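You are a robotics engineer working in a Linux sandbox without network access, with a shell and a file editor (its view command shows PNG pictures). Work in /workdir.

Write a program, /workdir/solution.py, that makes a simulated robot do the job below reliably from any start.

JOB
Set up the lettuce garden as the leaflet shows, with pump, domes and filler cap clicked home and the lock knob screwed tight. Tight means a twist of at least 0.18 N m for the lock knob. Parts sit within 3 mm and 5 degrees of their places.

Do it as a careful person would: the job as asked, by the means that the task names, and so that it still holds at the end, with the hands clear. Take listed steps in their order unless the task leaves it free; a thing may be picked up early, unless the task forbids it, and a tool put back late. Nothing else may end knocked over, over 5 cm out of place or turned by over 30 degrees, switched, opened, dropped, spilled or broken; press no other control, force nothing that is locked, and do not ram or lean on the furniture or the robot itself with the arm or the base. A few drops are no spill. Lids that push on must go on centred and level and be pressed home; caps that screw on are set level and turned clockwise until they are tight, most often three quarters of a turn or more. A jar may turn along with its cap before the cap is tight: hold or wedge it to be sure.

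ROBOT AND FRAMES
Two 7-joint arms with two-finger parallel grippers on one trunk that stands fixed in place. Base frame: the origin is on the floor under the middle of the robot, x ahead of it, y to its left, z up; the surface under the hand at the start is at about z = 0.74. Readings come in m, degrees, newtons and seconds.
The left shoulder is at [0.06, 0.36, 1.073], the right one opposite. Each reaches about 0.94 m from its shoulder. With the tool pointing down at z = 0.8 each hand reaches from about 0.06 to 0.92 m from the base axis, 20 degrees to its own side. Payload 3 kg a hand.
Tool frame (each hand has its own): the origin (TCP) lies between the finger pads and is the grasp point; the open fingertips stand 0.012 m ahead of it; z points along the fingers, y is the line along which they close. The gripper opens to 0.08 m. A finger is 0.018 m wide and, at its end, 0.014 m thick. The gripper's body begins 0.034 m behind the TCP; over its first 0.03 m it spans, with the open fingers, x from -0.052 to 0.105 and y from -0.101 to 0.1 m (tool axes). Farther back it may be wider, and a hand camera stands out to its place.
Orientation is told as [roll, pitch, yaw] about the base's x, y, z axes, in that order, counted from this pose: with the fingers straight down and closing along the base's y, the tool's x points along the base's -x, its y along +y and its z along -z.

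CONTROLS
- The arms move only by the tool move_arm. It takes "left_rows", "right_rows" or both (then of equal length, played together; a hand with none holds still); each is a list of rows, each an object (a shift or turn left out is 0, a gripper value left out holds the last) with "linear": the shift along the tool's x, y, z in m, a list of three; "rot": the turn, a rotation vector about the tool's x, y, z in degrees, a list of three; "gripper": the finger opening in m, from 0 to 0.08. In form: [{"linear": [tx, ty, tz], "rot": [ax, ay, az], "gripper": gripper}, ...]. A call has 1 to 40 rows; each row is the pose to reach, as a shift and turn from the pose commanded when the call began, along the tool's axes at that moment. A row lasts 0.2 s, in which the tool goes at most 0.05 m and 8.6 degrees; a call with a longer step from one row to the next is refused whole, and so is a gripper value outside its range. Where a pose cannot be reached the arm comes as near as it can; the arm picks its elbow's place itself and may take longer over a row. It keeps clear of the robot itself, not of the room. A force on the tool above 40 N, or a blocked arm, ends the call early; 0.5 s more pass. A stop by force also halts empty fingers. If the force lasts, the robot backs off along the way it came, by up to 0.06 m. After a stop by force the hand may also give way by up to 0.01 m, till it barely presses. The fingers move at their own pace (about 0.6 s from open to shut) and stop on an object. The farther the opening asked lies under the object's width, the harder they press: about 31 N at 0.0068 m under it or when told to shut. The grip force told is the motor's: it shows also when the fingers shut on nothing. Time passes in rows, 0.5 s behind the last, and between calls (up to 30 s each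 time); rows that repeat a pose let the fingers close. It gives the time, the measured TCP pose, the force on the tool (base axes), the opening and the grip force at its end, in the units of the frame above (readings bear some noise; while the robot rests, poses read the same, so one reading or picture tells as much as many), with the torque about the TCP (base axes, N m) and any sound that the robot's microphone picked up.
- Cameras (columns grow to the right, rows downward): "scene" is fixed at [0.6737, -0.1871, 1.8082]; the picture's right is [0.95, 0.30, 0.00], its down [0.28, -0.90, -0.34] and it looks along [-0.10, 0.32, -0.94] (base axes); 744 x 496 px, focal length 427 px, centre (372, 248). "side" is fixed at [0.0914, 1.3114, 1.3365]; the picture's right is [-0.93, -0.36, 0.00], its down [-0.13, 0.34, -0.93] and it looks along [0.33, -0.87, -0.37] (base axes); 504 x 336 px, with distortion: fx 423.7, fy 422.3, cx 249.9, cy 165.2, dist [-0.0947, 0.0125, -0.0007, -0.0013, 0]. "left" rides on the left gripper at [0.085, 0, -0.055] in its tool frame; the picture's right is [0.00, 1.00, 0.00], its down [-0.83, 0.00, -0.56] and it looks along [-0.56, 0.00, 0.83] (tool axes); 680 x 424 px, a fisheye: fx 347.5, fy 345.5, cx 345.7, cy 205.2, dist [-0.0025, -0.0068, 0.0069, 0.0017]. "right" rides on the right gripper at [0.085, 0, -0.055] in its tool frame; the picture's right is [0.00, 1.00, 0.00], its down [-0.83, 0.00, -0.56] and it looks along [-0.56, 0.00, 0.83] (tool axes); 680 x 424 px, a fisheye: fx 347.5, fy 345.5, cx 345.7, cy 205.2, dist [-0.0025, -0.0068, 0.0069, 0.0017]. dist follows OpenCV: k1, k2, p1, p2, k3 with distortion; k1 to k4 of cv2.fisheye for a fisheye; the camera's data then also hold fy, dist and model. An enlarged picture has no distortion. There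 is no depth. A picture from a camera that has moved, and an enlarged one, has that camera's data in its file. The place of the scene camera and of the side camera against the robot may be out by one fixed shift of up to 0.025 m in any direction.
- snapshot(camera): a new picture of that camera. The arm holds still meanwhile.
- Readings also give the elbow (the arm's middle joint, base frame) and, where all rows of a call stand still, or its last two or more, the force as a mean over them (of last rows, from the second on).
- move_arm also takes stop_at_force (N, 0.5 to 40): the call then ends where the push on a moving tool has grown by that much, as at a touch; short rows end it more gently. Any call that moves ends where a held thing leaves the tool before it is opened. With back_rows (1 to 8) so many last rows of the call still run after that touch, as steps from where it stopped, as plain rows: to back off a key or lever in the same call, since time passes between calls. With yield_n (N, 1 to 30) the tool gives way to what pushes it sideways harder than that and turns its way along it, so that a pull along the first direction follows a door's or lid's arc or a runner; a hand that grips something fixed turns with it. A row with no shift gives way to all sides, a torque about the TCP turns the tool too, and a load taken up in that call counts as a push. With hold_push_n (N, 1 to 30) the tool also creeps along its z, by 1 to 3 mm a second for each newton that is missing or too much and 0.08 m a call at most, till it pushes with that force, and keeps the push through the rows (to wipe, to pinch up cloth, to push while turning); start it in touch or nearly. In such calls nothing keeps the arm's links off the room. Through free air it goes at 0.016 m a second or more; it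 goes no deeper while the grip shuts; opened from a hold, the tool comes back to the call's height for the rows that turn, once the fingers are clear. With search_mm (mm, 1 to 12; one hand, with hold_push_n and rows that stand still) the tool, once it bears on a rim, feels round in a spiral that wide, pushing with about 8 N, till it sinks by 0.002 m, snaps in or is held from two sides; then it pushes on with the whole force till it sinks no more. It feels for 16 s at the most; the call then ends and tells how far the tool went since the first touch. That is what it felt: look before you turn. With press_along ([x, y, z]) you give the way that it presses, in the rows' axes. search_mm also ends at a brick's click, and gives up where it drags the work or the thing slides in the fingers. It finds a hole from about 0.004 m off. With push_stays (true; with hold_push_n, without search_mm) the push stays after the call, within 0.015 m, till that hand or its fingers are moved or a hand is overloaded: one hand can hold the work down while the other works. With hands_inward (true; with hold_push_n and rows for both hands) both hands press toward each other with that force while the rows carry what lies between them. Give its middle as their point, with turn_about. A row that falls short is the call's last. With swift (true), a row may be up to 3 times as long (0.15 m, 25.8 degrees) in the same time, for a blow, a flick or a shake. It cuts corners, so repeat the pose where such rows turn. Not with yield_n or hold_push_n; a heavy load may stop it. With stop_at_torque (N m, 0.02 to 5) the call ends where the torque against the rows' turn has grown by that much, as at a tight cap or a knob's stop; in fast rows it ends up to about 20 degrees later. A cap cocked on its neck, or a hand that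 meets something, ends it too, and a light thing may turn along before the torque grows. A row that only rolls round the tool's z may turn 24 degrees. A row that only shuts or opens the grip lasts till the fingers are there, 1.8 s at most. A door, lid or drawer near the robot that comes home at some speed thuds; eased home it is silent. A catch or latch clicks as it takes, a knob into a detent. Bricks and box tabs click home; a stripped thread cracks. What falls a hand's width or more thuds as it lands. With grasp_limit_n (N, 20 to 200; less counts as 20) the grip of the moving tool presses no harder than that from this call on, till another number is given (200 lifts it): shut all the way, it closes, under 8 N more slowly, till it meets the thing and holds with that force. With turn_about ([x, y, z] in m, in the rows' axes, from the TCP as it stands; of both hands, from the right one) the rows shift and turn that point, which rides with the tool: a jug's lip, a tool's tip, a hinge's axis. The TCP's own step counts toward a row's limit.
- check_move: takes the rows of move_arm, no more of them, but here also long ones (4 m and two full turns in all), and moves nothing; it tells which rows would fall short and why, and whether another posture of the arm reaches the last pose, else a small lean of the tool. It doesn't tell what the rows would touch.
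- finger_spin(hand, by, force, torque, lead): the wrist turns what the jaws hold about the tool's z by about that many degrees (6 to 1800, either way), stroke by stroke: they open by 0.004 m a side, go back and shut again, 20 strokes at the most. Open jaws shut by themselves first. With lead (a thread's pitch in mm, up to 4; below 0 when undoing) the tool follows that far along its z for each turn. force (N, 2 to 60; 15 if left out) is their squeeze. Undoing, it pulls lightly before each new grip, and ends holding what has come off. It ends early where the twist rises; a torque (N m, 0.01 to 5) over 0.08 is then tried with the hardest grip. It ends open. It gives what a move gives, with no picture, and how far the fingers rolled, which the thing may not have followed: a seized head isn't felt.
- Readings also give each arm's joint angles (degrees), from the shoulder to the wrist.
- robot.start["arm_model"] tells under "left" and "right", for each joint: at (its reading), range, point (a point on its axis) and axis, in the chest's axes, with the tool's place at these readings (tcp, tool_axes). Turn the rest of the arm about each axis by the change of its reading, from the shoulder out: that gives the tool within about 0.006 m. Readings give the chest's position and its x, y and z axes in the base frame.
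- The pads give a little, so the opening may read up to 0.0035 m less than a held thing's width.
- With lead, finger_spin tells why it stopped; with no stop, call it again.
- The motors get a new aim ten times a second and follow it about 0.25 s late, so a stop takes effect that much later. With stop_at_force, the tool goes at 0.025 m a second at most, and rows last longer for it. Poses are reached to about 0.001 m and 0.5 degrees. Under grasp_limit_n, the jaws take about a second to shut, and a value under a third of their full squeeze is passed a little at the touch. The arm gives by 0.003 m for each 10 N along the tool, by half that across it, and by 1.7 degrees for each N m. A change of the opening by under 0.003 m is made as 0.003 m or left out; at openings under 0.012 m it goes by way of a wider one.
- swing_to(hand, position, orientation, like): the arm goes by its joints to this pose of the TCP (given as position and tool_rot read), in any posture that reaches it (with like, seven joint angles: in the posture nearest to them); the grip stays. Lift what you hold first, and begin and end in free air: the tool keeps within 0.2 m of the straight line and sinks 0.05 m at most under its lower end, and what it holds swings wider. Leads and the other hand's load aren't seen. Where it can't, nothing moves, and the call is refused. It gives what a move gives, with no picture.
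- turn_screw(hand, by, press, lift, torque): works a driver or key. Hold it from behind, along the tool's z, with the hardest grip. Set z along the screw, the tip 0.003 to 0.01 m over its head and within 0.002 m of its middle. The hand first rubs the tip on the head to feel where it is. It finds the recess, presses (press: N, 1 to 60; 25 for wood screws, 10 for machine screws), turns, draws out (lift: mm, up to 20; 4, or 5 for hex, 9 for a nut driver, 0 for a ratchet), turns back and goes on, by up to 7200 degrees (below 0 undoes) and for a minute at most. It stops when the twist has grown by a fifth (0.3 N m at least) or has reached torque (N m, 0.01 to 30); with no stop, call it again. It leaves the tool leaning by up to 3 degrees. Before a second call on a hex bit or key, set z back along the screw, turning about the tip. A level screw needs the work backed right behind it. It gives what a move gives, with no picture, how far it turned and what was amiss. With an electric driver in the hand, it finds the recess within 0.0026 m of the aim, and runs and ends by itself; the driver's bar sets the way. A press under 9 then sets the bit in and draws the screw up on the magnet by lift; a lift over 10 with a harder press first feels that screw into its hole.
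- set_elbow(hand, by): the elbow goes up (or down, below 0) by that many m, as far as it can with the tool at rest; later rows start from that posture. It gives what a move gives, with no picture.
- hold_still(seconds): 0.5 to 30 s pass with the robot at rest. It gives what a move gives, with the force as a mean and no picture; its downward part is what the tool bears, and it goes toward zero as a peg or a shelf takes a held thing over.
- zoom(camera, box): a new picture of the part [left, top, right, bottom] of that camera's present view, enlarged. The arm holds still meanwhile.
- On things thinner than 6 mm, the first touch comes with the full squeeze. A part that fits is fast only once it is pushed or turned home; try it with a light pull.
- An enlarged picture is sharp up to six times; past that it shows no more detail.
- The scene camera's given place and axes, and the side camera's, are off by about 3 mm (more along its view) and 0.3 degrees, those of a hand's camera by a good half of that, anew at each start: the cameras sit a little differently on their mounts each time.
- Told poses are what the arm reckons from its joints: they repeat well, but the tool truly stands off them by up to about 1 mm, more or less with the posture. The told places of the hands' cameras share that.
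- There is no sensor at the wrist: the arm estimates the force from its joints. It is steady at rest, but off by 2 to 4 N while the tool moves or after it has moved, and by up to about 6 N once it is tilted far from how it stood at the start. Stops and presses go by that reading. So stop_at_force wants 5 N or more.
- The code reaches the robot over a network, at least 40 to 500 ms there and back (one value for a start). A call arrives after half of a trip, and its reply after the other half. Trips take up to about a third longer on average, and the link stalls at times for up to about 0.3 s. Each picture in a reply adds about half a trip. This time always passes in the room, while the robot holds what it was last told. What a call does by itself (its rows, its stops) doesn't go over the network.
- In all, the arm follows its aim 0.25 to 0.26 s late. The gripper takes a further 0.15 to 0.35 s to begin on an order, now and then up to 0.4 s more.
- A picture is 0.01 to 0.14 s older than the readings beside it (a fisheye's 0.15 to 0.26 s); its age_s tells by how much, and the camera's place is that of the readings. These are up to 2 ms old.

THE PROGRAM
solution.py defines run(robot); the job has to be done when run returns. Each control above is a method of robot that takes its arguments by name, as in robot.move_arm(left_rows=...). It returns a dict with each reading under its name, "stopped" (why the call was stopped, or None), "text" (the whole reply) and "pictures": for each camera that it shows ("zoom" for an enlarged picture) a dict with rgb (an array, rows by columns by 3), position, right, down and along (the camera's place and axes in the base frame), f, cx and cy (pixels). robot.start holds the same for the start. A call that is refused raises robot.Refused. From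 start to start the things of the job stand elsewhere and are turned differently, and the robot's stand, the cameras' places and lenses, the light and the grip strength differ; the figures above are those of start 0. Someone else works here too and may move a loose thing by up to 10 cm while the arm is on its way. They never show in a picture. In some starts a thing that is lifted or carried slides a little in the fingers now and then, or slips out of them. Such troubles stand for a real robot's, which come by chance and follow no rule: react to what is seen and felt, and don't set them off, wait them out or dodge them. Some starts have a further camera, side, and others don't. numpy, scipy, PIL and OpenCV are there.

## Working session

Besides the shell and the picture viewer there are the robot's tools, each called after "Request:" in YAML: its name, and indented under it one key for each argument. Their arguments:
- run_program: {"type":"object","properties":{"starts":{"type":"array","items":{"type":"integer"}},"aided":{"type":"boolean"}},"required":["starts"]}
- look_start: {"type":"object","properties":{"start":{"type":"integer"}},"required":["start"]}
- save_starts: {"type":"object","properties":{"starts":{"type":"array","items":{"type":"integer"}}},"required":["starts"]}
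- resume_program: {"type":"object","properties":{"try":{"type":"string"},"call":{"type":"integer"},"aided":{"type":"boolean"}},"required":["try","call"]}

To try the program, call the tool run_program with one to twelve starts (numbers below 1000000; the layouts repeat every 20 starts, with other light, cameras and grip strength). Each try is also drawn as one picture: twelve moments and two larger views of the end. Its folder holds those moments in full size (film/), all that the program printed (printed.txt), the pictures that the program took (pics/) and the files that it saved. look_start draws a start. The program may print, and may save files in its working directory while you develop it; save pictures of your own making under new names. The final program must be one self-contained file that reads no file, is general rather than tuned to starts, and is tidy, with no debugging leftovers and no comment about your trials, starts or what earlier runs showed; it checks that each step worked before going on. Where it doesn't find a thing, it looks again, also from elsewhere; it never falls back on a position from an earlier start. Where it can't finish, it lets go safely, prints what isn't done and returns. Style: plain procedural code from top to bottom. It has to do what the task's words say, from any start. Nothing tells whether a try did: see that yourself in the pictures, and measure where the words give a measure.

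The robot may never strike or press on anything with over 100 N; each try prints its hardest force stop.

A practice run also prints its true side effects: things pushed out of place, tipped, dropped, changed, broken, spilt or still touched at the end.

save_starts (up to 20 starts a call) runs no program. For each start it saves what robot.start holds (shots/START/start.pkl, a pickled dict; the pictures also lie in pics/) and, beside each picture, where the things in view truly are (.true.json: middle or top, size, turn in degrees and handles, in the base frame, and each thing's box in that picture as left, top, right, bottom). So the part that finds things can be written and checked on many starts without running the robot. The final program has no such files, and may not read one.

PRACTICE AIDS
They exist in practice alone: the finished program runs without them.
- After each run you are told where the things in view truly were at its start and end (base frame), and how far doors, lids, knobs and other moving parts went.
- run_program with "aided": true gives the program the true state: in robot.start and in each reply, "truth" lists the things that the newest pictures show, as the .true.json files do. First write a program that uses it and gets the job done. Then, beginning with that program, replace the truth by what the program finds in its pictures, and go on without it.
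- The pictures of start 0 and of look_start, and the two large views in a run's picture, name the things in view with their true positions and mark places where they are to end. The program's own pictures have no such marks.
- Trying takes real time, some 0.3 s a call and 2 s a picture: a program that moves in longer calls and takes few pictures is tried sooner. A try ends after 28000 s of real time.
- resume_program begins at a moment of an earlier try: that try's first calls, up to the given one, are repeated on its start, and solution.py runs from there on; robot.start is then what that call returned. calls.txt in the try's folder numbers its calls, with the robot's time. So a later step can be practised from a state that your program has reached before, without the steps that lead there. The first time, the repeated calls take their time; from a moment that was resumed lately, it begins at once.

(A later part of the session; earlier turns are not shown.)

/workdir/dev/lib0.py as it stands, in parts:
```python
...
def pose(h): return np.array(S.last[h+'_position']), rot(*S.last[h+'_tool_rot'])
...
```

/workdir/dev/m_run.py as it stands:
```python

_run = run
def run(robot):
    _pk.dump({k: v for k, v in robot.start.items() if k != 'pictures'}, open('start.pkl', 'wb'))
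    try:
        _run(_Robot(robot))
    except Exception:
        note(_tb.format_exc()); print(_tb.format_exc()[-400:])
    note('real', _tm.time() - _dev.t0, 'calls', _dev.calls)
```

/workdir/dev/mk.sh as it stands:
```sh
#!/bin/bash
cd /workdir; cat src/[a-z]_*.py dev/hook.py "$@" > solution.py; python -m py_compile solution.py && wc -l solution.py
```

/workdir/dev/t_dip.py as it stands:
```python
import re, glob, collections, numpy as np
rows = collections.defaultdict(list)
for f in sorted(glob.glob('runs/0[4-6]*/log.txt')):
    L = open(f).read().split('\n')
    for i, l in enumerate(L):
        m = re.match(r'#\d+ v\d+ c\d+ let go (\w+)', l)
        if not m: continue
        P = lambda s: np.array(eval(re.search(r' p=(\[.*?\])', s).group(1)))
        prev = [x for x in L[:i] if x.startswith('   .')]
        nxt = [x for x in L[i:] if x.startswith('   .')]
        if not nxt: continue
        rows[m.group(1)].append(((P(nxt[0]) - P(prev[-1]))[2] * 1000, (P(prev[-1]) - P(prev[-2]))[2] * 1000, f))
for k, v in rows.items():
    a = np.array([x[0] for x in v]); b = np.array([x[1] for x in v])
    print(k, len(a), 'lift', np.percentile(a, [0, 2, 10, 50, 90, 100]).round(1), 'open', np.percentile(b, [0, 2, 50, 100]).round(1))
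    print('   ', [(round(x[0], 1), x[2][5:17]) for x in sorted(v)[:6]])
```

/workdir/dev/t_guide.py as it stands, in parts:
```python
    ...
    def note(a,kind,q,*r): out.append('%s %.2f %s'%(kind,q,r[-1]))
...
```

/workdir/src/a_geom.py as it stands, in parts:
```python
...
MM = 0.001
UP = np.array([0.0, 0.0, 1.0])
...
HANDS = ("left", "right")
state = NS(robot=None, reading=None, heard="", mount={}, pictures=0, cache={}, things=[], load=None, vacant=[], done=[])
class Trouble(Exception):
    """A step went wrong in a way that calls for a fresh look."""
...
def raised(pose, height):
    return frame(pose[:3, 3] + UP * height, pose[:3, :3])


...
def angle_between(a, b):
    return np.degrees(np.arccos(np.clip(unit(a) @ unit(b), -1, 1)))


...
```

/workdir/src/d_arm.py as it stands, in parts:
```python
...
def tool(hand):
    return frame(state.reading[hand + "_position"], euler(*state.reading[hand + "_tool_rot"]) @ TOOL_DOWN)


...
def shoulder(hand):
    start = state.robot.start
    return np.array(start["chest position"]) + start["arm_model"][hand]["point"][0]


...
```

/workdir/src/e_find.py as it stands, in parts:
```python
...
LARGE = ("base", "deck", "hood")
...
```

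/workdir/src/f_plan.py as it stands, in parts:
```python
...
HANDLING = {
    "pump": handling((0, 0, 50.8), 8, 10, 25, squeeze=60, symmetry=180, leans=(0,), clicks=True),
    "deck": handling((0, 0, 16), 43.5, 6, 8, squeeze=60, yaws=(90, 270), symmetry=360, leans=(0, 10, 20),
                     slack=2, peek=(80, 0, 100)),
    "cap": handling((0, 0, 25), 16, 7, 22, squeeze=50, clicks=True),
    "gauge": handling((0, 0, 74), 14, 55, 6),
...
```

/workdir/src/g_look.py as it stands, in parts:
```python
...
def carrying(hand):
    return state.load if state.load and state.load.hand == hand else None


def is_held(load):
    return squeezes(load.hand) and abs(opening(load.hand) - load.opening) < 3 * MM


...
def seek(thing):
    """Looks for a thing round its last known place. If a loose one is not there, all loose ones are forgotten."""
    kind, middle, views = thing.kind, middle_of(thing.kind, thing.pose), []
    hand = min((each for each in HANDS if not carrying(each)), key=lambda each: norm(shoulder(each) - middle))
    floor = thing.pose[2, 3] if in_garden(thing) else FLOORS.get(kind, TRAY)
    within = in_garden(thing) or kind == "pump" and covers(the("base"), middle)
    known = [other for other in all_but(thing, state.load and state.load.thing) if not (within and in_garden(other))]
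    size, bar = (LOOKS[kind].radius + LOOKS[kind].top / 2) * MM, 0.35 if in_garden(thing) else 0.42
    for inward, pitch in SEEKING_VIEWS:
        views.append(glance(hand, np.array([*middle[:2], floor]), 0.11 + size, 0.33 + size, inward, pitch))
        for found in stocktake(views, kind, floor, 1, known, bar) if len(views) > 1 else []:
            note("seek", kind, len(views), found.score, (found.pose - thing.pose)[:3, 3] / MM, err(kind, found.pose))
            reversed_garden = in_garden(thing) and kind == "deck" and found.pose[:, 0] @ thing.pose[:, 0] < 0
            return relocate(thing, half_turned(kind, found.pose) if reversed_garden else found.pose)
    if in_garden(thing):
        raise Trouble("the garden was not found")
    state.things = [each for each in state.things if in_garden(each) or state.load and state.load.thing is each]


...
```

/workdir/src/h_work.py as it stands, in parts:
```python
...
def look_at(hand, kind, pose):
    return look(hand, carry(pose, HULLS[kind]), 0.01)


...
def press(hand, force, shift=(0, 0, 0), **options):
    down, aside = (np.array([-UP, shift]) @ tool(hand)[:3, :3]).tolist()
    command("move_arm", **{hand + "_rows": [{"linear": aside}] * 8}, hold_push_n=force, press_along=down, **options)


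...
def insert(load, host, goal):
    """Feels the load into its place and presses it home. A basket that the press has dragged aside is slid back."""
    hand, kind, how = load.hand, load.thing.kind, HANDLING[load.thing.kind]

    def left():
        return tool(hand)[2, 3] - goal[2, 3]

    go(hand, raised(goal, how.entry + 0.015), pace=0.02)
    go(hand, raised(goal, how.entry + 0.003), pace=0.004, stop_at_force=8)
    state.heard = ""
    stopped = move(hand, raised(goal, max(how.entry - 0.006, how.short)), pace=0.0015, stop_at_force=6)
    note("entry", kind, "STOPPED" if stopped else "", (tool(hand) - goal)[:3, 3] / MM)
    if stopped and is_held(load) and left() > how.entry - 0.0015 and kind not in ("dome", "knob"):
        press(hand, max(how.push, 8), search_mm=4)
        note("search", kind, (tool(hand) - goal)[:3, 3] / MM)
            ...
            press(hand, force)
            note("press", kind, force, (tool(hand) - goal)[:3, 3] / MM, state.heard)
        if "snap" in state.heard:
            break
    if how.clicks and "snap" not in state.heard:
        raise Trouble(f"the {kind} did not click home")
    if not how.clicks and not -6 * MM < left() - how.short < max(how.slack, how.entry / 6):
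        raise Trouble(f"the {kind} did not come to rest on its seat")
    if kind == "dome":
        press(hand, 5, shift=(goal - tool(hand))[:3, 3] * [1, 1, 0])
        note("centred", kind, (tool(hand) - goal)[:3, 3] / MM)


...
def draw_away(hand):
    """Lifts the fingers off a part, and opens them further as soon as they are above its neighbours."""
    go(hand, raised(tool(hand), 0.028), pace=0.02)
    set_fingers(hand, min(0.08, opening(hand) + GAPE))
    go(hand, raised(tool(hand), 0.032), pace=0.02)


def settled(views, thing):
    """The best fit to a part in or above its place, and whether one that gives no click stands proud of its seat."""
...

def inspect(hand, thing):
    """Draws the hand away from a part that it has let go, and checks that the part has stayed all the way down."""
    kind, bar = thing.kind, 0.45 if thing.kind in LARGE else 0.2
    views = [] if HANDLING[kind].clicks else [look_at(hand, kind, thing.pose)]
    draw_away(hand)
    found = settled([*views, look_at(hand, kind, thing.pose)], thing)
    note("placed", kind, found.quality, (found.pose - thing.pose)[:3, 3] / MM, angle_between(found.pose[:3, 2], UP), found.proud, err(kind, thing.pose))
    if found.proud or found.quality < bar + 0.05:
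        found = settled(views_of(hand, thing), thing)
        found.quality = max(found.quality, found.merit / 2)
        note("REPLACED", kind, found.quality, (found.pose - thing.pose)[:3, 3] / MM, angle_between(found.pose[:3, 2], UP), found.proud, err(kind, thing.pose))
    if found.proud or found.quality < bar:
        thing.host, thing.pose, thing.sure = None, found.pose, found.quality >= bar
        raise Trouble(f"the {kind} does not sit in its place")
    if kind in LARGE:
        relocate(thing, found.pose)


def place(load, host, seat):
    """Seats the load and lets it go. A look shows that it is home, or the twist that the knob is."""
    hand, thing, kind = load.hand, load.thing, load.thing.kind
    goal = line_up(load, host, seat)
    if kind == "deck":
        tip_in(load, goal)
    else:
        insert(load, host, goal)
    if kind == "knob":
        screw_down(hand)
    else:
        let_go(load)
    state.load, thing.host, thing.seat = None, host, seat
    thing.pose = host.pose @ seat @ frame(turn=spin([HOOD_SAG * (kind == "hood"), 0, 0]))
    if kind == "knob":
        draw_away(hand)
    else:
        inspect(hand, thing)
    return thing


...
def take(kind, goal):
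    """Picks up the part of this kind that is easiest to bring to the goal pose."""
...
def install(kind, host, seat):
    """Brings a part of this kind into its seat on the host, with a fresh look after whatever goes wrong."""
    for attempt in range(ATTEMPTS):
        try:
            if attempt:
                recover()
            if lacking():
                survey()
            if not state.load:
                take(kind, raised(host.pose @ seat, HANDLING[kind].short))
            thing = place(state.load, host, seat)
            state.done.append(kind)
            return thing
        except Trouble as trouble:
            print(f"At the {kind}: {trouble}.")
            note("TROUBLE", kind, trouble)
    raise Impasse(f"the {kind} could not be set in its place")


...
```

```bash
cd /workdir && cp -r src dev/src_064 && grep -n "host=" src/*.py && python - <<'EOF'
p='src/h_work.py'; s=open(p).read()
def rep(a,b):
    global s
    assert s.count(a)==1, (s.count(a), a)
    s=s.replace(a,b)
rep('''    """Feels the load into its place and presses it home. A basket that the press has dragged aside is slid back."""
''','''    """Feels the load into its place and presses it home.

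    A hard push is eased off, or the arm would spring down once the fingers open. A basket that has been dragged
    aside under its dome is slid back meanwhile.
    """
''')
rep('''    if kind == "dome":
        press(hand, 5, shift=(goal - tool(hand))[:3, 3] * [1, 1, 0])
        note("centred", kind, (tool(hand) - goal)[:3, 3] / MM)
''','''    if how.clicks:
        press(hand, 5, shift=(goal - tool(hand))[:3, 3] * [1, 1, 0] * (kind == "dome"))
        note("centred", kind, (tool(hand) - goal)[:3, 3] / MM)
''')
rep('''def inspect(hand, thing):
    """Draws the hand away from a part that it has let go, and checks that the part has stayed all the way down."""
    kind, bar = thing.kind, 0.45 if thing.kind in LARGE else 0.2
    views = [] if HANDLING[kind].clicks else [look_at(hand, kind, thing.pose)]
    draw_away(hand)
    found = settled([*views, look_at(hand, kind, thing.pose)], thing)
    note("placed", kind, found.quality, (found.pose - thing.pose)[:3, 3] / MM, angle_between(found.pose[:3, 2], UP), found.proud, err(kind, thing.pose))
    if found.proud or found.quality < bar + 0.05:
''','''def inspect(hand, thing, views=()):
    """Checks that a part has stayed all the way down; from three sides where the views leave any doubt."""
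    kind, bar = thing.kind, 0.45 if thing.kind in LARGE else 0.2
    found = views and settled(views, thing)
    note("placed", kind, *([found.quality, (found.pose - thing.pose)[:3, 3] / MM, angle_between(found.pose[:3, 2], UP), found.proud] if found else []), err(kind, thing.pose))
    if not found or found.proud or found.quality < bar + 0.05:
''')
rep('''    if kind == "knob":
        draw_away(hand)
    else:
        inspect(hand, thing)
    return thing
''','''    views = [] if kind == "knob" or HANDLING[kind].clicks else [look_at(hand, kind, thing.pose)]
    draw_away(hand)
    if kind != "knob":
        inspect(hand, thing, [*views, look_at(hand, kind, thing.pose)])
    return thing
''')
rep('''            if not state.load:
                take(kind, raised(host.pose @ seat, HANDLING[kind].short))
            thing = place(state.load, host, seat)
            state.done.append(kind)
''','''            thing = next((each for each in state.things if each.host is host and each.seat is seat), None)
            if not thing:
                if not state.load:
                    take(kind, raised(host.pose @ seat, HANDLING[kind].short))
                thing = place(state.load, host, seat)
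            elif kind != "knob":
                inspect(free_hand(thing.pose[:3, 3]), thing)
            state.done.append(kind)
''')
open(p,'w').write(s)
p='src/g_look.py'; s=open(p).read()
rep('''def is_held(load):''','''def free_hand(point):
    """The empty hand whose shoulder is nearest to a point."""
    return min((hand for hand in HANDS if not carrying(hand)), key=lambda hand: norm(shoulder(hand) - point))


def is_held(load):''')
rep('''    hand = min((each for each in HANDS if not carrying(each)), key=lambda each: norm(shoulder(each) - middle))
''','''    hand = free_hand(middle)
''')
open(p,'w').write(s)
EOF
grep -n "inspect\|draw_away" src/*.py dev/rep.py dev/ends.py | head -20; cat dev/rep.py
```

```text
src/e_find.py:208:    return NS(kind=kind, pose=pose, host=None, seat=None, sure=True, doubts=0, score=score, proof=proof)
src/h_work.py:268:def draw_away(hand):
src/h_work.py:288:def inspect(hand, thing, views=()):
src/h_work.py:319:    draw_away(hand)
src/h_work.py:321:        inspect(hand, thing, [*views, look_at(hand, kind, thing.pose)])
src/h_work.py:338:    draw_away(hand)
src/h_work.py:428:                inspect(free_hand(thing.pose[:3, 3]), thing)
"""short report of runs: troubles and outliers"""
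import sys, re, glob, os
for d in sys.argv[1:]:
    L = open(d + '/log.txt').read().split('\n'); N = [l for l in L if l and not l.startswith('   .')]
    E = [[float(x) for x in m.group(1).split(',')] for l in L for m in [re.search(r'E=\[([^\]]*)\]', l)] if m]
    q = {}
    for l in N:
        w = l.split()
        if len(w) > 5 and w[3] in ('sight', 'again', 'host', 'placed', 'calibrated', 'pinned', 'guide'): q.setdefault((w[3], w[4]), []).append(float(w[5]))
    low = ' '.join(f'{a}.{k}={min(v):.2f}' for (a, k), v in q.items() if min(v) < (0.33 if k == 'knob' or (a, k) == ('placed', 'plug') else 0.68 if a == 'calibrated' else 0.47))
    print('==', os.path.basename(d), N[-1][:60], 'Ey %.3f' % min(e[1] for e in E), 'thud' * any('thud' in l for l in L), low)
    for l in N:
        if 'entry dome' not in l and re.search(r'TROUBLE|weak|SLID|STOPPED|REPLACED|search|seek|swing|Error|survey \{\'|press \w+ 30', l) or l.startswith(' '): print("  ", l[:130])
```

```bash
cd /workdir && grep -n "STOP=stopped.*40 N" runs/064_start175/log.txt | cut -c1-420; n=$(grep -n "STOP=stopped.*40 N" runs/064_start175/log.txt | head -1 | cut -d: -f1); sed -n "$((n-4)),$((n+5))p" runs/064_start175/log.txt | cut -c1-300
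```

```text
271:   .337 t=511.3 move_arm {'left_rows': 1} p=[0.6005, 0.1003, 0.8389] r=[0.0, -0.3, 0.0] F=[1.6, -0.7, 1.3] M=[0.02, 0.2, 0.09] w=0.045 g=0.2 E=[0.2611, 0.2651, 1.312] J=[25, 28, 1, 117, -1, 35, 26] STOP=stopped in row 1 (left hand): the force on the tool passed its limit at 40 N (the readings are from after the stop); the commanded pose is now the measured one | stops so far: 1, the hardest at 40 N / stopped in r
   .335 t=508.1 move_arm {'left_rows': 14, 'stop_at_force': 8} p=[0.6011, 0.0995, 0.8403] r=[0.4, -0.2, 0.0] F=[1.5, -0.8, 2.8] M=[0.01, 0.22, -0.07] w=0.0369 g=31.5 E=[0.2611, 0.2639, 1.3121] J=[25, 28, 0, 116, -1, 36, 26] STOP=None | 
#335 v73 c89 slide basket  [-0.11 -0.64  0.21]
   .336 t=510.3 move_arm {'left_rows': 8, 'hold_push_n': 6} p=[0.6008, 0.0999, 0.839] r=[0.2, -0.3, 0.0] F=[1.6, -1.3, 6.2] M=[-0.02, -0.03, -0.06] w=0.0369 g=31.8 E=[0.2611, 0.2639, 1.3121] J=[25, 28, 0, 116, -1, 35, 26] STOP=None | 
#336 v73 c89 press basket 6 [-0.41 -0.24 -1.09] 
   .337 t=511.3 move_arm {'left_rows': 1} p=[0.6005, 0.1003, 0.8389] r=[0.0, -0.3, 0.0] F=[1.6, -0.7, 1.3] M=[0.02, 0.2, 0.09] w=0.045 g=0.2 E=[0.2611, 0.2651, 1.312] J=[25, 28, 1, 117, -1, 35, 26] STOP=stopped in row 1 (left hand): the force on the tool passed its limit at 40 N (the readings are fr
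#337 v73 c89 let go basket 7 3.8
   .340 t=514.0 move_arm {'left_rows': 4} p=[0.6007, 0.1004, 0.8669] r=[0.0, -0.4, 0.0] F=[1.0, -0.8, 0.9] M=[0.02, 0.15, -0.1] w=0.045 g=0.0 E=[0.248, 0.2708, 1.3241] J=[25, 25, 1, 117, -1, 38, 26] STOP=None | stops so far: 1, the hardest at 40 N
   .341 t=515.1 move_arm {'left_rows': 1} p=[0.6006, 0.1004, 0.8669] r=[0.0, -0.4, 0.0] F=[0.9, -0.7, 1.0] M=[0.02, 0.12, -0.11] w=0.059 g=0.0 E=[0.2491, 0.2709, 1.324] J=[25, 25, 1, 117, -1, 38, 26] STOP=None | stops so far: 1, the hardest at 40 N
   .342 t=516.5 move_arm {'left_rows': 4} p=[0.6011, 0.1006, 0.8993] r=[0.0, -0.4, 0.0] F=[0.3, -0.7, 1.9] M=[0.0, 0.0, 0.09] w=0.059 g=0.1 E=[0.2339, 0.2779, 1.337] J=[25, 22, 1, 116, -1, 42, 26] STOP=None | stops so far: 1, the hardest at 40 N
#344 v75 c91 placed basket 0.741 [ 1.74 -1.18 -1.8 ] 0.97 False err -
```

```bash
cd /workdir && cat > dev/m_inject.py <<'EOF'

_draw, _count = draw_away, [0]
def draw_away(hand):
    _count[0] += 1
    if _count[0] in (1, 2, 3, 4, 6, 10, 15, 17, 18, 19, 20):
        raise Trouble("injected")
    _draw(hand)
EOF
dev/mk.sh dev/m_inject.py dev/m_run.py
```

```text
1620 solution.py
```

Request:
run_program:
  starts: [183,175]

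```text
start 183: the program ran to its end; ended at 1603 s after 835 calls; force stops 0; side effects: none; picture: runs/067_start183/film.png
truly, at the start (base frame, m): garden base middle [0.634, 0.02, 0.782], turned 169.0 degrees; grow deck middle [0.712, 0.315, 0.757], turned -90.0 degrees; water gauge middle [0.675, 0.175, 0.785], turned -90.0 degrees; grow basket middle [0.612, 0.387, 0.771], turned -90.0 degrees; seed plug middle [0.553, 0.387, 0.774], turned -90.0 degrees; grow basket middle [0.612, 0.319, 0.771], turned -90.0 degrees; seed plug middle [0.553, 0.319, 0.774], turned -90.0 degrees; grow basket middle [0.612, 0.251, 0.771], turned -90.0 degrees; seed plug middle [0.553, 0.251, 0.774], turned -90.0 degrees; grow basket middle [0.612, 0.183, 0.771], turned -90.0 degrees; seed plug middle [0.553, 0.183, 0.774], turned -90.0 degrees; lamp post middle [0.73, -0.447, 0.859], turned -95.0 degrees; lamp hood middle [0.697, -0.302, 0.757], turned -95.0 degrees; water pump middle [0.74, 0.175, 0.768], turned -90.0 degrees; grow dome middle [0.535, -0.117, 0.758], turned -31.0 degrees; grow dome middle [0.563, -0.277, 0.762], turned -95.0 degrees
truly, at the end (base frame, m): garden base middle [0.633, 0.016, 0.782], turned 170.0 degrees; grow deck middle [0.636, 0.031, 0.832], turned 170.0 degrees; water gauge middle [0.629, -0.005, 0.811], turned -41.0 degrees; grow basket middle [0.703, 0.045, 0.812], turned -60.0 degrees; seed plug middle [0.703, 0.045, 0.819], turned -118.0 degrees; grow basket middle [0.692, -0.006, 0.812], turned -56.0 degrees; seed plug middle [0.692, -0.005, 0.819], turned -116.0 degrees; grow basket middle [0.58, 0.068, 0.812], turned -56.0 degrees; seed plug middle [0.58, 0.068, 0.819], turned -114.0 degrees; grow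 basket middle [0.571, 0.015, 0.812], turned -67.0 degrees; seed plug middle [0.571, 0.015, 0.819], turned -43.0 degrees; lamp post middle [0.622, -0.042, 0.881], turned -100.0 degrees; lamp hood middle [0.631, 0.01, 0.978], turned 169.0 degrees; water pump middle [0.635, 0.03, 0.77], turned -10.0 degrees; grow dome middle [0.571, 0.015, 0.855], turned -28.0 degrees; grow dome middle [0.58, 0.068, 0.855], turned -75.0 degrees
At the pump: injected.
At the deck: injected.
At the cap: injected.
At the gauge: injected.
At the basket: injected.
At the plug: injected.
At the dome: injected.
At the post: injected.
At the hood: the post is not where it was.
At the hood: injected.
At the knob: injected.
The lettuce garden is set up.

start 175: the program ran to its end; ended at 1479 s after 879 calls; force stops 0; side effects: none; picture: runs/067_start175/film.png
truly, at the start (base frame, m): garden base middle [0.56, 0.038, 0.782], turned 91.0 degrees; grow deck middle [0.652, 0.353, 0.757], turned -88.0 degrees; water gauge middle [0.621, 0.212, 0.785], turned -88.0 degrees; grow basket middle [0.55, 0.421, 0.771], turned -88.0 degrees; seed plug middle [0.491, 0.419, 0.774], turned -88.0 degrees; grow basket middle [0.552, 0.353, 0.771], turned -88.0 degrees; seed plug middle [0.493, 0.351, 0.774], turned -88.0 degrees; grow basket middle [0.555, 0.285, 0.771], turned -88.0 degrees; seed plug middle [0.496, 0.283, 0.774], turned -88.0 degrees; grow basket middle [0.558, 0.217, 0.771], turned -88.0 degrees; seed plug middle [0.499, 0.215, 0.774], turned -88.0 degrees; lamp post middle [0.696, -0.352, 0.859], turned -83.0 degrees; lamp hood middle [0.632, -0.217, 0.757], turned -83.0 degrees; water pump middle [0.686, 0.215, 0.768], turned -88.0 degrees; grow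 dome middle [0.68, -0.034, 0.758], turned 123.0 degrees; grow dome middle [0.495, -0.223, 0.762], turned -83.0 degrees
truly, at the end (base frame, m): garden base middle [0.561, 0.038, 0.782], turned 91.0 degrees; grow deck middle [0.574, 0.038, 0.832], turned 91.0 degrees; water gauge middle [0.539, 0.037, 0.811], turned -88.0 degrees; grow basket middle [0.549, -0.024, 0.812], turned -87.0 degrees; seed plug middle [0.549, -0.025, 0.819], turned -88.0 degrees; grow basket middle [0.603, -0.024, 0.812], turned -41.0 degrees; seed plug middle [0.603, -0.025, 0.819], turned -56.0 degrees; grow basket middle [0.601, 0.101, 0.812], turned -133.0 degrees; seed plug middle [0.601, 0.1, 0.819], turned -58.0 degrees; grow basket middle [0.546, 0.099, 0.812], turned 32.0 degrees; seed plug middle [0.545, 0.1, 0.819], turned -55.0 degrees; lamp post middle [0.502, 0.037, 0.881], turned -89.0 degrees; lamp hood middle [0.554, 0.038, 0.978], turned 91.0 degrees; water pump middle [0.575, 0.038, 0.77], turned -89.0 degrees; grow dome middle [0.546, 0.099, 0.855], turned 92.0 degrees; grow dome middle [0.601, 0.101, 0.855], turned -82.0 degrees
At the pump: the base is not where it was.
At the pump: injected.
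At the pump: injected.
At the deck: injected.
At the cap: injected.
At the basket: injected.
At the plug: injected.
At the dome: injected.
At the dome: injected.
At the post: injected.
At the hood: injected.
At the knob: injected.
The lettuce garden is set up.
```

```bash
cd /workdir && python dev/rep.py runs/067_* && python dev/t_dip.py | head -8 && grep -hE "centred (pump|cap)|press (pump|cap)" runs/067_*/log.txt && grep -A3 -E "let go (pump|cap)" runs/067_*/log.txt | cut -c1-200
```

```text
Traceback (most recent call last):
  File "/workdir/dev/rep.py", line 9, in <module>
    if len(w) > 5 and w[3] in ('sight', 'again', 'host', 'placed', 'calibrated', 'pinned', 'guide'): q.setdefault((w[3], w[4]), []).append(float(w[5]))
                                                                                                                                           ~~~~~^^^^^^
ValueError: could not convert string to float: 'err'
```

View /workdir/runs/067_start183/film.png

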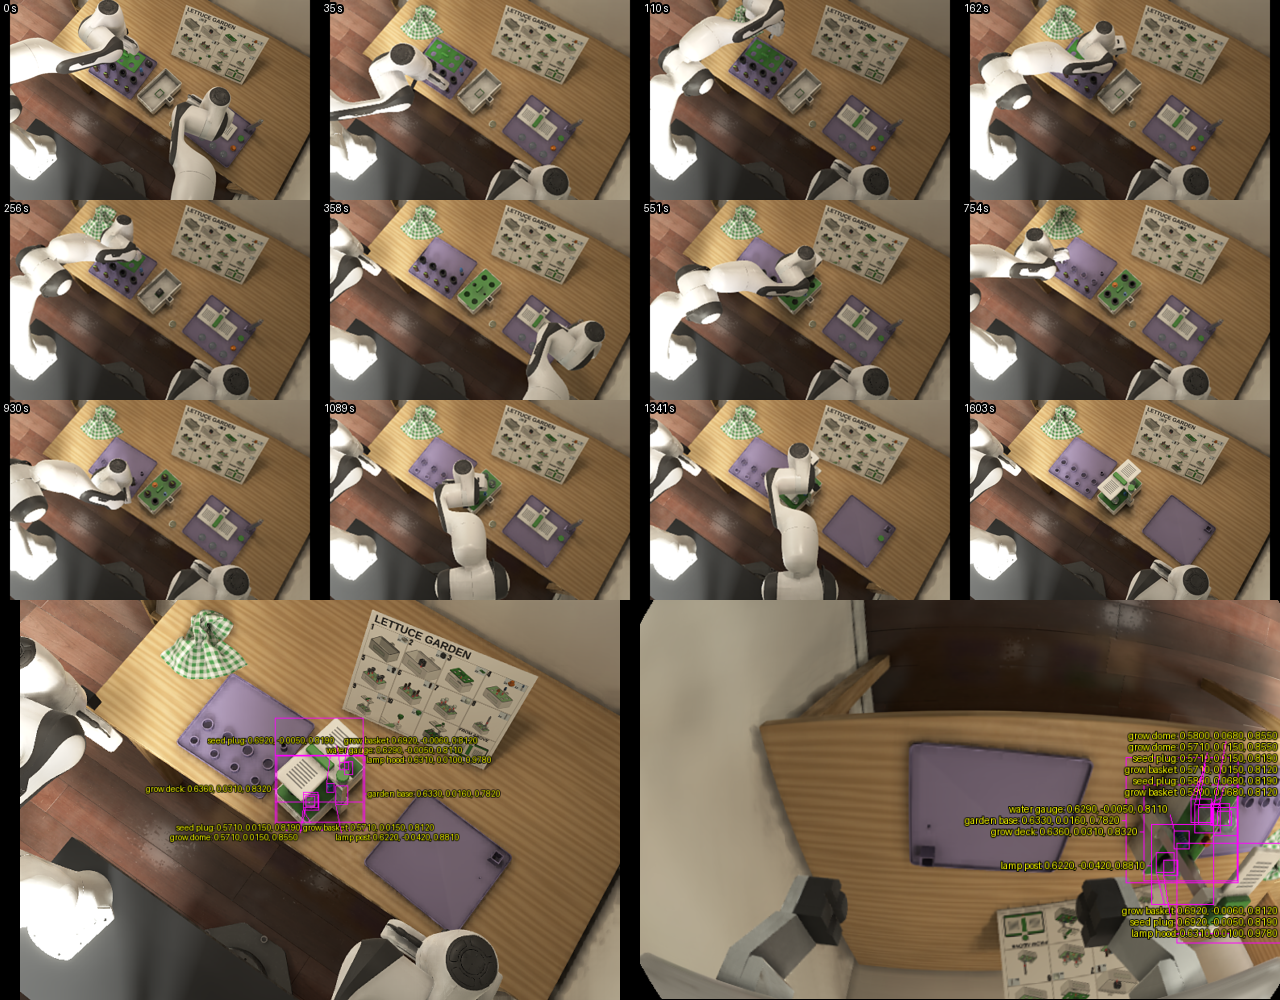

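```bash
cd /workdir && sed -i "s/if len(w) > 5 and w\[3\]/if len(w) > 5 and w[5] != 'err' and w[3]/" dev/rep.py && python dev/rep.py runs/067_* ; grep -hE "centred (pump|cap)|press (pump|cap)" runs/067_*/log.txt; grep -B2 -A4 -E "let go (pump|cap)" runs/067_*/log.txt | cut -c1-190
```

```text
== 067_start175 #879 v175 c129 real 1.04e+03 calls 879 Ey -0.398  host.base=0.31 placed.gauge=0.44
   #99 v25 c56 TROUBLE pump the base is not where it was
   #108 v26 c56 TROUBLE pump injected
   #120 v28 c57 seek base 2 0.729 [-0.26 -0.03 -0.16] err -
   #128 v30 c59 seek pump 2 0.857 [ 0.53  0.44 -0.5 ] err -
   #166 v38 c62 TROUBLE pump injected
   #180 v41 c62 REPLACED pump 0.69 [0.35 0.19 1.46] 0.297 False err -
   #222 v50 c67 TROUBLE deck injected
   #238 v53 c68 REPLACED deck 0.731 [-0.53  1.76 -0.03] 0.792 False err -
   #285 v63 c75 TROUBLE cap injected
   #302 v66 c76 REPLACED cap 0.582 [1.72 0.97 1.53] 0.458 False err -
   #363 v79 c80 TROUBLE basket injected
   #379 v82 c83 REPLACED basket 0.676 [-0.78 -1.09 -0.12] 0.0576 False err -
   #465 v101 c91 weak deck 0.518 [-0.53 -0.79  0.24]
   #503 v108 c101 TROUBLE plug injected
   #519 v111 c103 REPLACED plug 0.335 [-0.33 -0.41 -0.78] 0.335 False err -
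   #665 v138 c113 TROUBLE dome injected
   #679 v141 c113 REPLACED dome 0.801 [ 0.73 -0.65 -0.05] 1.61 False err -
   #735 v150 c116 TROUBLE dome injected
   #749 v153 c116 REPLACED dome 0.706 [-0.01  0.16  0.83] 1.91 False err -
   #779 v159 c118 TROUBLE post injected
   #797 v162 c120 REPLACED post 0.427 [ 2.62 -0.03  0.9 ] 0.353 False err -
   #824 v167 c121 TROUBLE hood injected
   #842 v170 c127 REPLACED hood 0.976 [2.85 0.69 0.64] 3.18 False err -
   #866 v175 c129 entry knob STOPPED [-1.08 -0.2   0.24]
   #871 v175 c129 TROUBLE knob injected
== 067_start183 #835 v166 c111 real 1.06e+03 calls 835 Ey -0.398  host.post=0.45
   #105 v25 c48 TROUBLE pump injected
   #120 v28 c48 REPLACED pump 0.804 [-0.13  0.03  0.74] 0.392 False err -
   #162 v37 c52 TROUBLE deck injected
   #178 v40 c54 REPLACED deck 0.797 [-1.58 -1.53  0.51] 0.288 False err -
   #225 v50 c61 TROUBLE cap injected
   #242 v53 c61 REPLACED cap 0.77 [-0.61 -2.81 -0.55] 0.123 False err -
   #270 v59 c63 TROUBLE gauge injected
   #287 v62 c64 REPLACED gauge 0.61 [ 0.29  0.67 -0.41] 0.133 False err -
   #349 v75 c70 TROUBLE basket injected
   #365 v78 c72 REPLACED basket 0.826 [ 0.69  0.29 -0.6 ] 0.036 False err -
   #486 v103 c82 TROUBLE plug injected
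   #502 v106 c83 REPLACED plug 0.466 [ 0.18  1.06 -1.03] 0.163 False err -
   #648 v132 c92 TROUBLE dome injected
   #664 v135 c93 REPLACED dome 0.744 [0.61 0.1  0.47] 1.82 False err -
   #723 v146 c96 TROUBLE post injected
   #739 v149 c97 REPLACED post 0.648 [-0.91 -0.75  1.28] 0.136 False err -
   #756 v153 c99 weak post 0.445 [ 0.39 -1.3   0.05]
   #756 v153 c100 TROUBLE hood the post is not where it was
   #768 v155 c102 seek deck 2 0.431 [ 0.52  0.05 -0.3 ] err -
   #776 v157 c103 weak post 0.525 [-0.08 -0.37 -0.03]
   #784 v158 c104 TROUBLE hood injected
   #800 v161 c109 REPLACED hood 0.864 [1.59 1.67 2.63] 3.8 False err -
   #827 v166 c111 TROUBLE knob injected
#164 v38 c62 press pump 25 [-0.21 -0.65  0.74] heard: snap
#165 v38 c62 centred pump [-0.31 -0.55  0.74]
#283 v63 c75 press cap 22 [ 0.84  0.32 -0.04] heard: snap
#284 v63 c75 centred cap [ 0.74  0.22 -0.04]
#103 v25 c48 press pump 25 [ 0.48 -0.91  0.54] heard: snap
#104 v25 c48 centred pump [ 0.28 -0.71  0.54]
#223 v50 c61 press cap 22 [ 1.4   0.75 -0.1 ] heard: snap
#224 v50 c61 centred cap [0.8  0.25 0.2 ]
runs/067_start175/log.txt-#165 v38 c62 centred pump [-0.31 -0.55  0.74]
runs/067_start175/log.txt-   .166 t=259.7 move_arm {'left_rows': 1} p=[0.5757, 0.038, 0.7978] r=[0.1, -0.4, -139.2] F=[0.8, 0.3, 1.2] M=[-0.06, 0.13, 0.03] w=0.0216 g=0.1 E=[0.2742, 0.236, 1
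runs/067_start175/log.txt:#166 v38 c62 let go pump 13.6 19.4
runs/067_start175/log.txt-#166 v38 c62 TROUBLE pump injected
runs/067_start175/log.txt-   .167 t=260.8 move_arm {'left_rows': 1} p=[0.5757, 0.038, 0.7977] r=[0.1, -0.4, -139.2] F=[1.0, 0.1, 1.1] M=[-0.03, 0.15, 0.03] w=0.0356 g=0.0 E=[0.2742, 0.236, 1
runs/067_start175/log.txt-   .168 t=264.4 move_arm {'left_rows': 11, 'stop_at_force': 20} p=[0.5762, 0.0385, 0.8659] r=[0.1, -0.4, -139.2] F=[0.4, -1.7, 0.8] M=[0.06, -0.01, -0.06] w=0.0356 
runs/067_start175/log.txt-   .169 t=265.2 move_arm {'right_rows': 1} p=[0.3797, -0.3797, 1.1296] r=[0.1, 0.3, 0.1] F=[-0.9, -0.4, -0.9] M=[0.02, -0.08, 0.06] w=0.0801 g=0.1 E=[-0.0991, -0.35
--
runs/067_start175/log.txt-#284 v63 c75 centred cap [ 0.74  0.22 -0.04]
runs/067_start175/log.txt-   .285 t=436.7 move_arm {'right_rows': 1} p=[0.6111, 0.039, 0.8428] r=[0.0, -1.1, 15.7] F=[0.1, -0.7, 1.8] M=[-0.09, 0.05, 0.1] w=0.0299 g=0.1 E=[0.2721, -0.2049, 
runs/067_start175/log.txt:#285 v63 c75 let go cap 13.9 6.18
runs/067_start175/log.txt-#285 v63 c75 TROUBLE cap injected
runs/067_start175/log.txt-   .286 t=437.5 move_arm {'left_rows': 1} p=[0.3798, 0.4199, 1.1304] r=[-0.1, -0.2, 0.0] F=[1.0, -2.6, 2.6] M=[0.1, 0.25, 0.06] w=0.0798 g=0.2 E=[-0.0931, 0.3331, 1
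runs/067_start175/log.txt-   .287 t=438.7 move_arm {'right_rows': 1} p=[0.6111, 0.039, 0.8428] r=[0.0, -1.1, 15.7] F=[0.2, -0.5, 1.9] M=[-0.1, 0.06, 0.1] w=0.0437 g=0.0 E=[0.2721, -0.2049, 1
runs/067_start175/log.txt-   .288 t=442.2 move_arm {'right_rows': 11, 'stop_at_force': 20} p=[0.6104, 0.0397, 0.9109] r=[-0.3, -0.7, 15.7] F=[0.5, -0.4, -0.4] M=[-0.04, 0.0, -0.03] w=0.0437 
--
runs/067_start183/log.txt-#104 v25 c48 centred pump [ 0.28 -0.71  0.54]
runs/067_start183/log.txt-   .105 t=199.6 move_arm {'left_rows': 1} p=[0.6369, 0.0334, 0.7964] r=[-0.1, -0.1, -55.9] F=[0.8, 0.5, 0.7] M=[-0.09, 0.14, 0.21] w=0.0217 g=0.1 E=[0.298, 0.2281, 
runs/067_start183/log.txt:#105 v25 c48 let go pump 13.7 17.9
runs/067_start183/log.txt-#105 v25 c48 TROUBLE pump injected
runs/067_start183/log.txt-   .106 t=200.9 move_arm {'left_rows': 1} p=[0.6368, 0.0333, 0.7964] r=[-0.1, -0.1, -55.9] F=[0.8, 0.4, 0.7] M=[-0.08, 0.14, 0.22] w=0.0357 g=0.1 E=[0.298, 0.2281, 
runs/067_start183/log.txt-   .107 t=204.7 move_arm {'left_rows': 11, 'stop_at_force': 20} p=[0.6364, 0.0344, 0.8636] r=[-0.1, -0.1, -55.9] F=[0.6, -1.4, -1.1] M=[0.04, 0.14, -0.03] w=0.0357 
runs/067_start183/log.txt-   .108 t=205.7 move_arm {'right_rows': 1} p=[0.3805, -0.3801, 1.1298] r=[0.1, 0.1, -0.2] F=[-1.2, 0.0, 0.5] M=[0.15, 0.01, -0.05] w=0.0799 g=0.1 E=[-0.0981, -0.351
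--
runs/067_start183/log.txt-#224 v50 c61 centred cap [0.8  0.25 0.2 ]
runs/067_start183/log.txt-   .225 t=397.7 move_arm {'right_rows': 1} p=[0.642, 0.0683, 0.8432] r=[0.0, -1.2, -10.4] F=[-1.3, -0.2, 1.4] M=[0.18, 0.01, -0.06] w=0.0297 g=0.1 E=[0.2878, -0.190
runs/067_start183/log.txt:#225 v50 c61 let go cap 13.7 2.33
runs/067_start183/log.txt-#225 v50 c61 TROUBLE cap injected
runs/067_start183/log.txt-   .226 t=398.7 move_arm {'left_rows': 1} p=[0.3803, 0.4201, 1.1299] r=[0.1, 0.0, 0.1] F=[-0.4, 0.2, 1.2] M=[-0.06, 0.05, 0.05] w=0.0798 g=0.1 E=[-0.092, 0.3328, 1.
runs/067_start183/log.txt-   .227 t=400.1 move_arm {'right_rows': 1} p=[0.6417, 0.0709, 0.844] r=[0.2, -1.2, -10.3] F=[0.5, 5.3, 1.0] M=[0.15, 0.02, -0.05] w=0.0426 g=0.0 E=[0.2881, -0.1889,
runs/067_start183/log.txt-   .228 t=403.8 move_arm {'right_rows': 11, 'stop_at_force': 20} p=[0.6421, 0.0683, 0.9106] r=[-0.2, -0.9, -10.4] F=[-1.2, -0.4, -0.6] M=[0.25, 0.07, -0.1] w=0.0437
```

```bash
cd /workdir && grep -v '^   \.' runs/067_start183/log.txt | grep -A22 "let go post" | cut -c1-200
```

```text
#721 v145 c96 let go post 13.6 93.3
#723 v146 c96 TROUBLE post injected
#726 v146 c96 placed post err -
#739 v149 c97 REPLACED post 0.648 [-0.91 -0.75  1.28] 0.136 False err -
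#739 v149 c97 way hood hand=right yaw=270 lean=0 turn=0 effort=32.3
#743 v150 c98 sight hood 0.947 [1.8  0.18 0.91] err -
#747 v151 c98 again hood 0.872 0.874 [ 0.11 -0.02  0.28] [ 0.02  0.01 -0.  ] err -
#749 v151 c98 gripped hood 0.0217 [ 0.18 -0.24 -1.31]
#754 v152 c98 hold kept hood 0.937 0.937 [0.18 0.2  1.11] [-0.24 -0.14 -0.26] err -
#756 v153 c99 weak post 0.445 [ 0.39 -1.3   0.05]
#756 v153 c100 host post 0.445 [ 0.39 -1.3   0.05] 0.238 err -
#756 v153 c100 TROUBLE hood the post is not where it was
#768 v155 c102 seek deck 2 0.431 [ 0.52  0.05 -0.3 ] err -
#774 v156 c102 hold kept hood 0.937 0.937 [ 0.08  0.01 -0.01] [ 0.04 -0.    0.11] err -
#776 v157 c103 weak post 0.525 [-0.08 -0.37 -0.03]
#776 v157 c104 host post 0.525 [-0.08 -0.37 -0.03] 0.223 err -
#779 v157 c104 entry hood  [-0.02 -0.05 24.93]
#780 v157 c104 slide hood  [0.18 0.55 1.53]
#781 v157 c104 press hood 8 [-0.02  1.05 -2.07] 
#782 v157 c104 let go hood 13.7 57
#784 v158 c104 TROUBLE hood injected
#787 v158 c104 placed hood err -
#800 v161 c109 REPLACED hood 0.864 [1.59 1.67 2.63] 3.8 False err -
```

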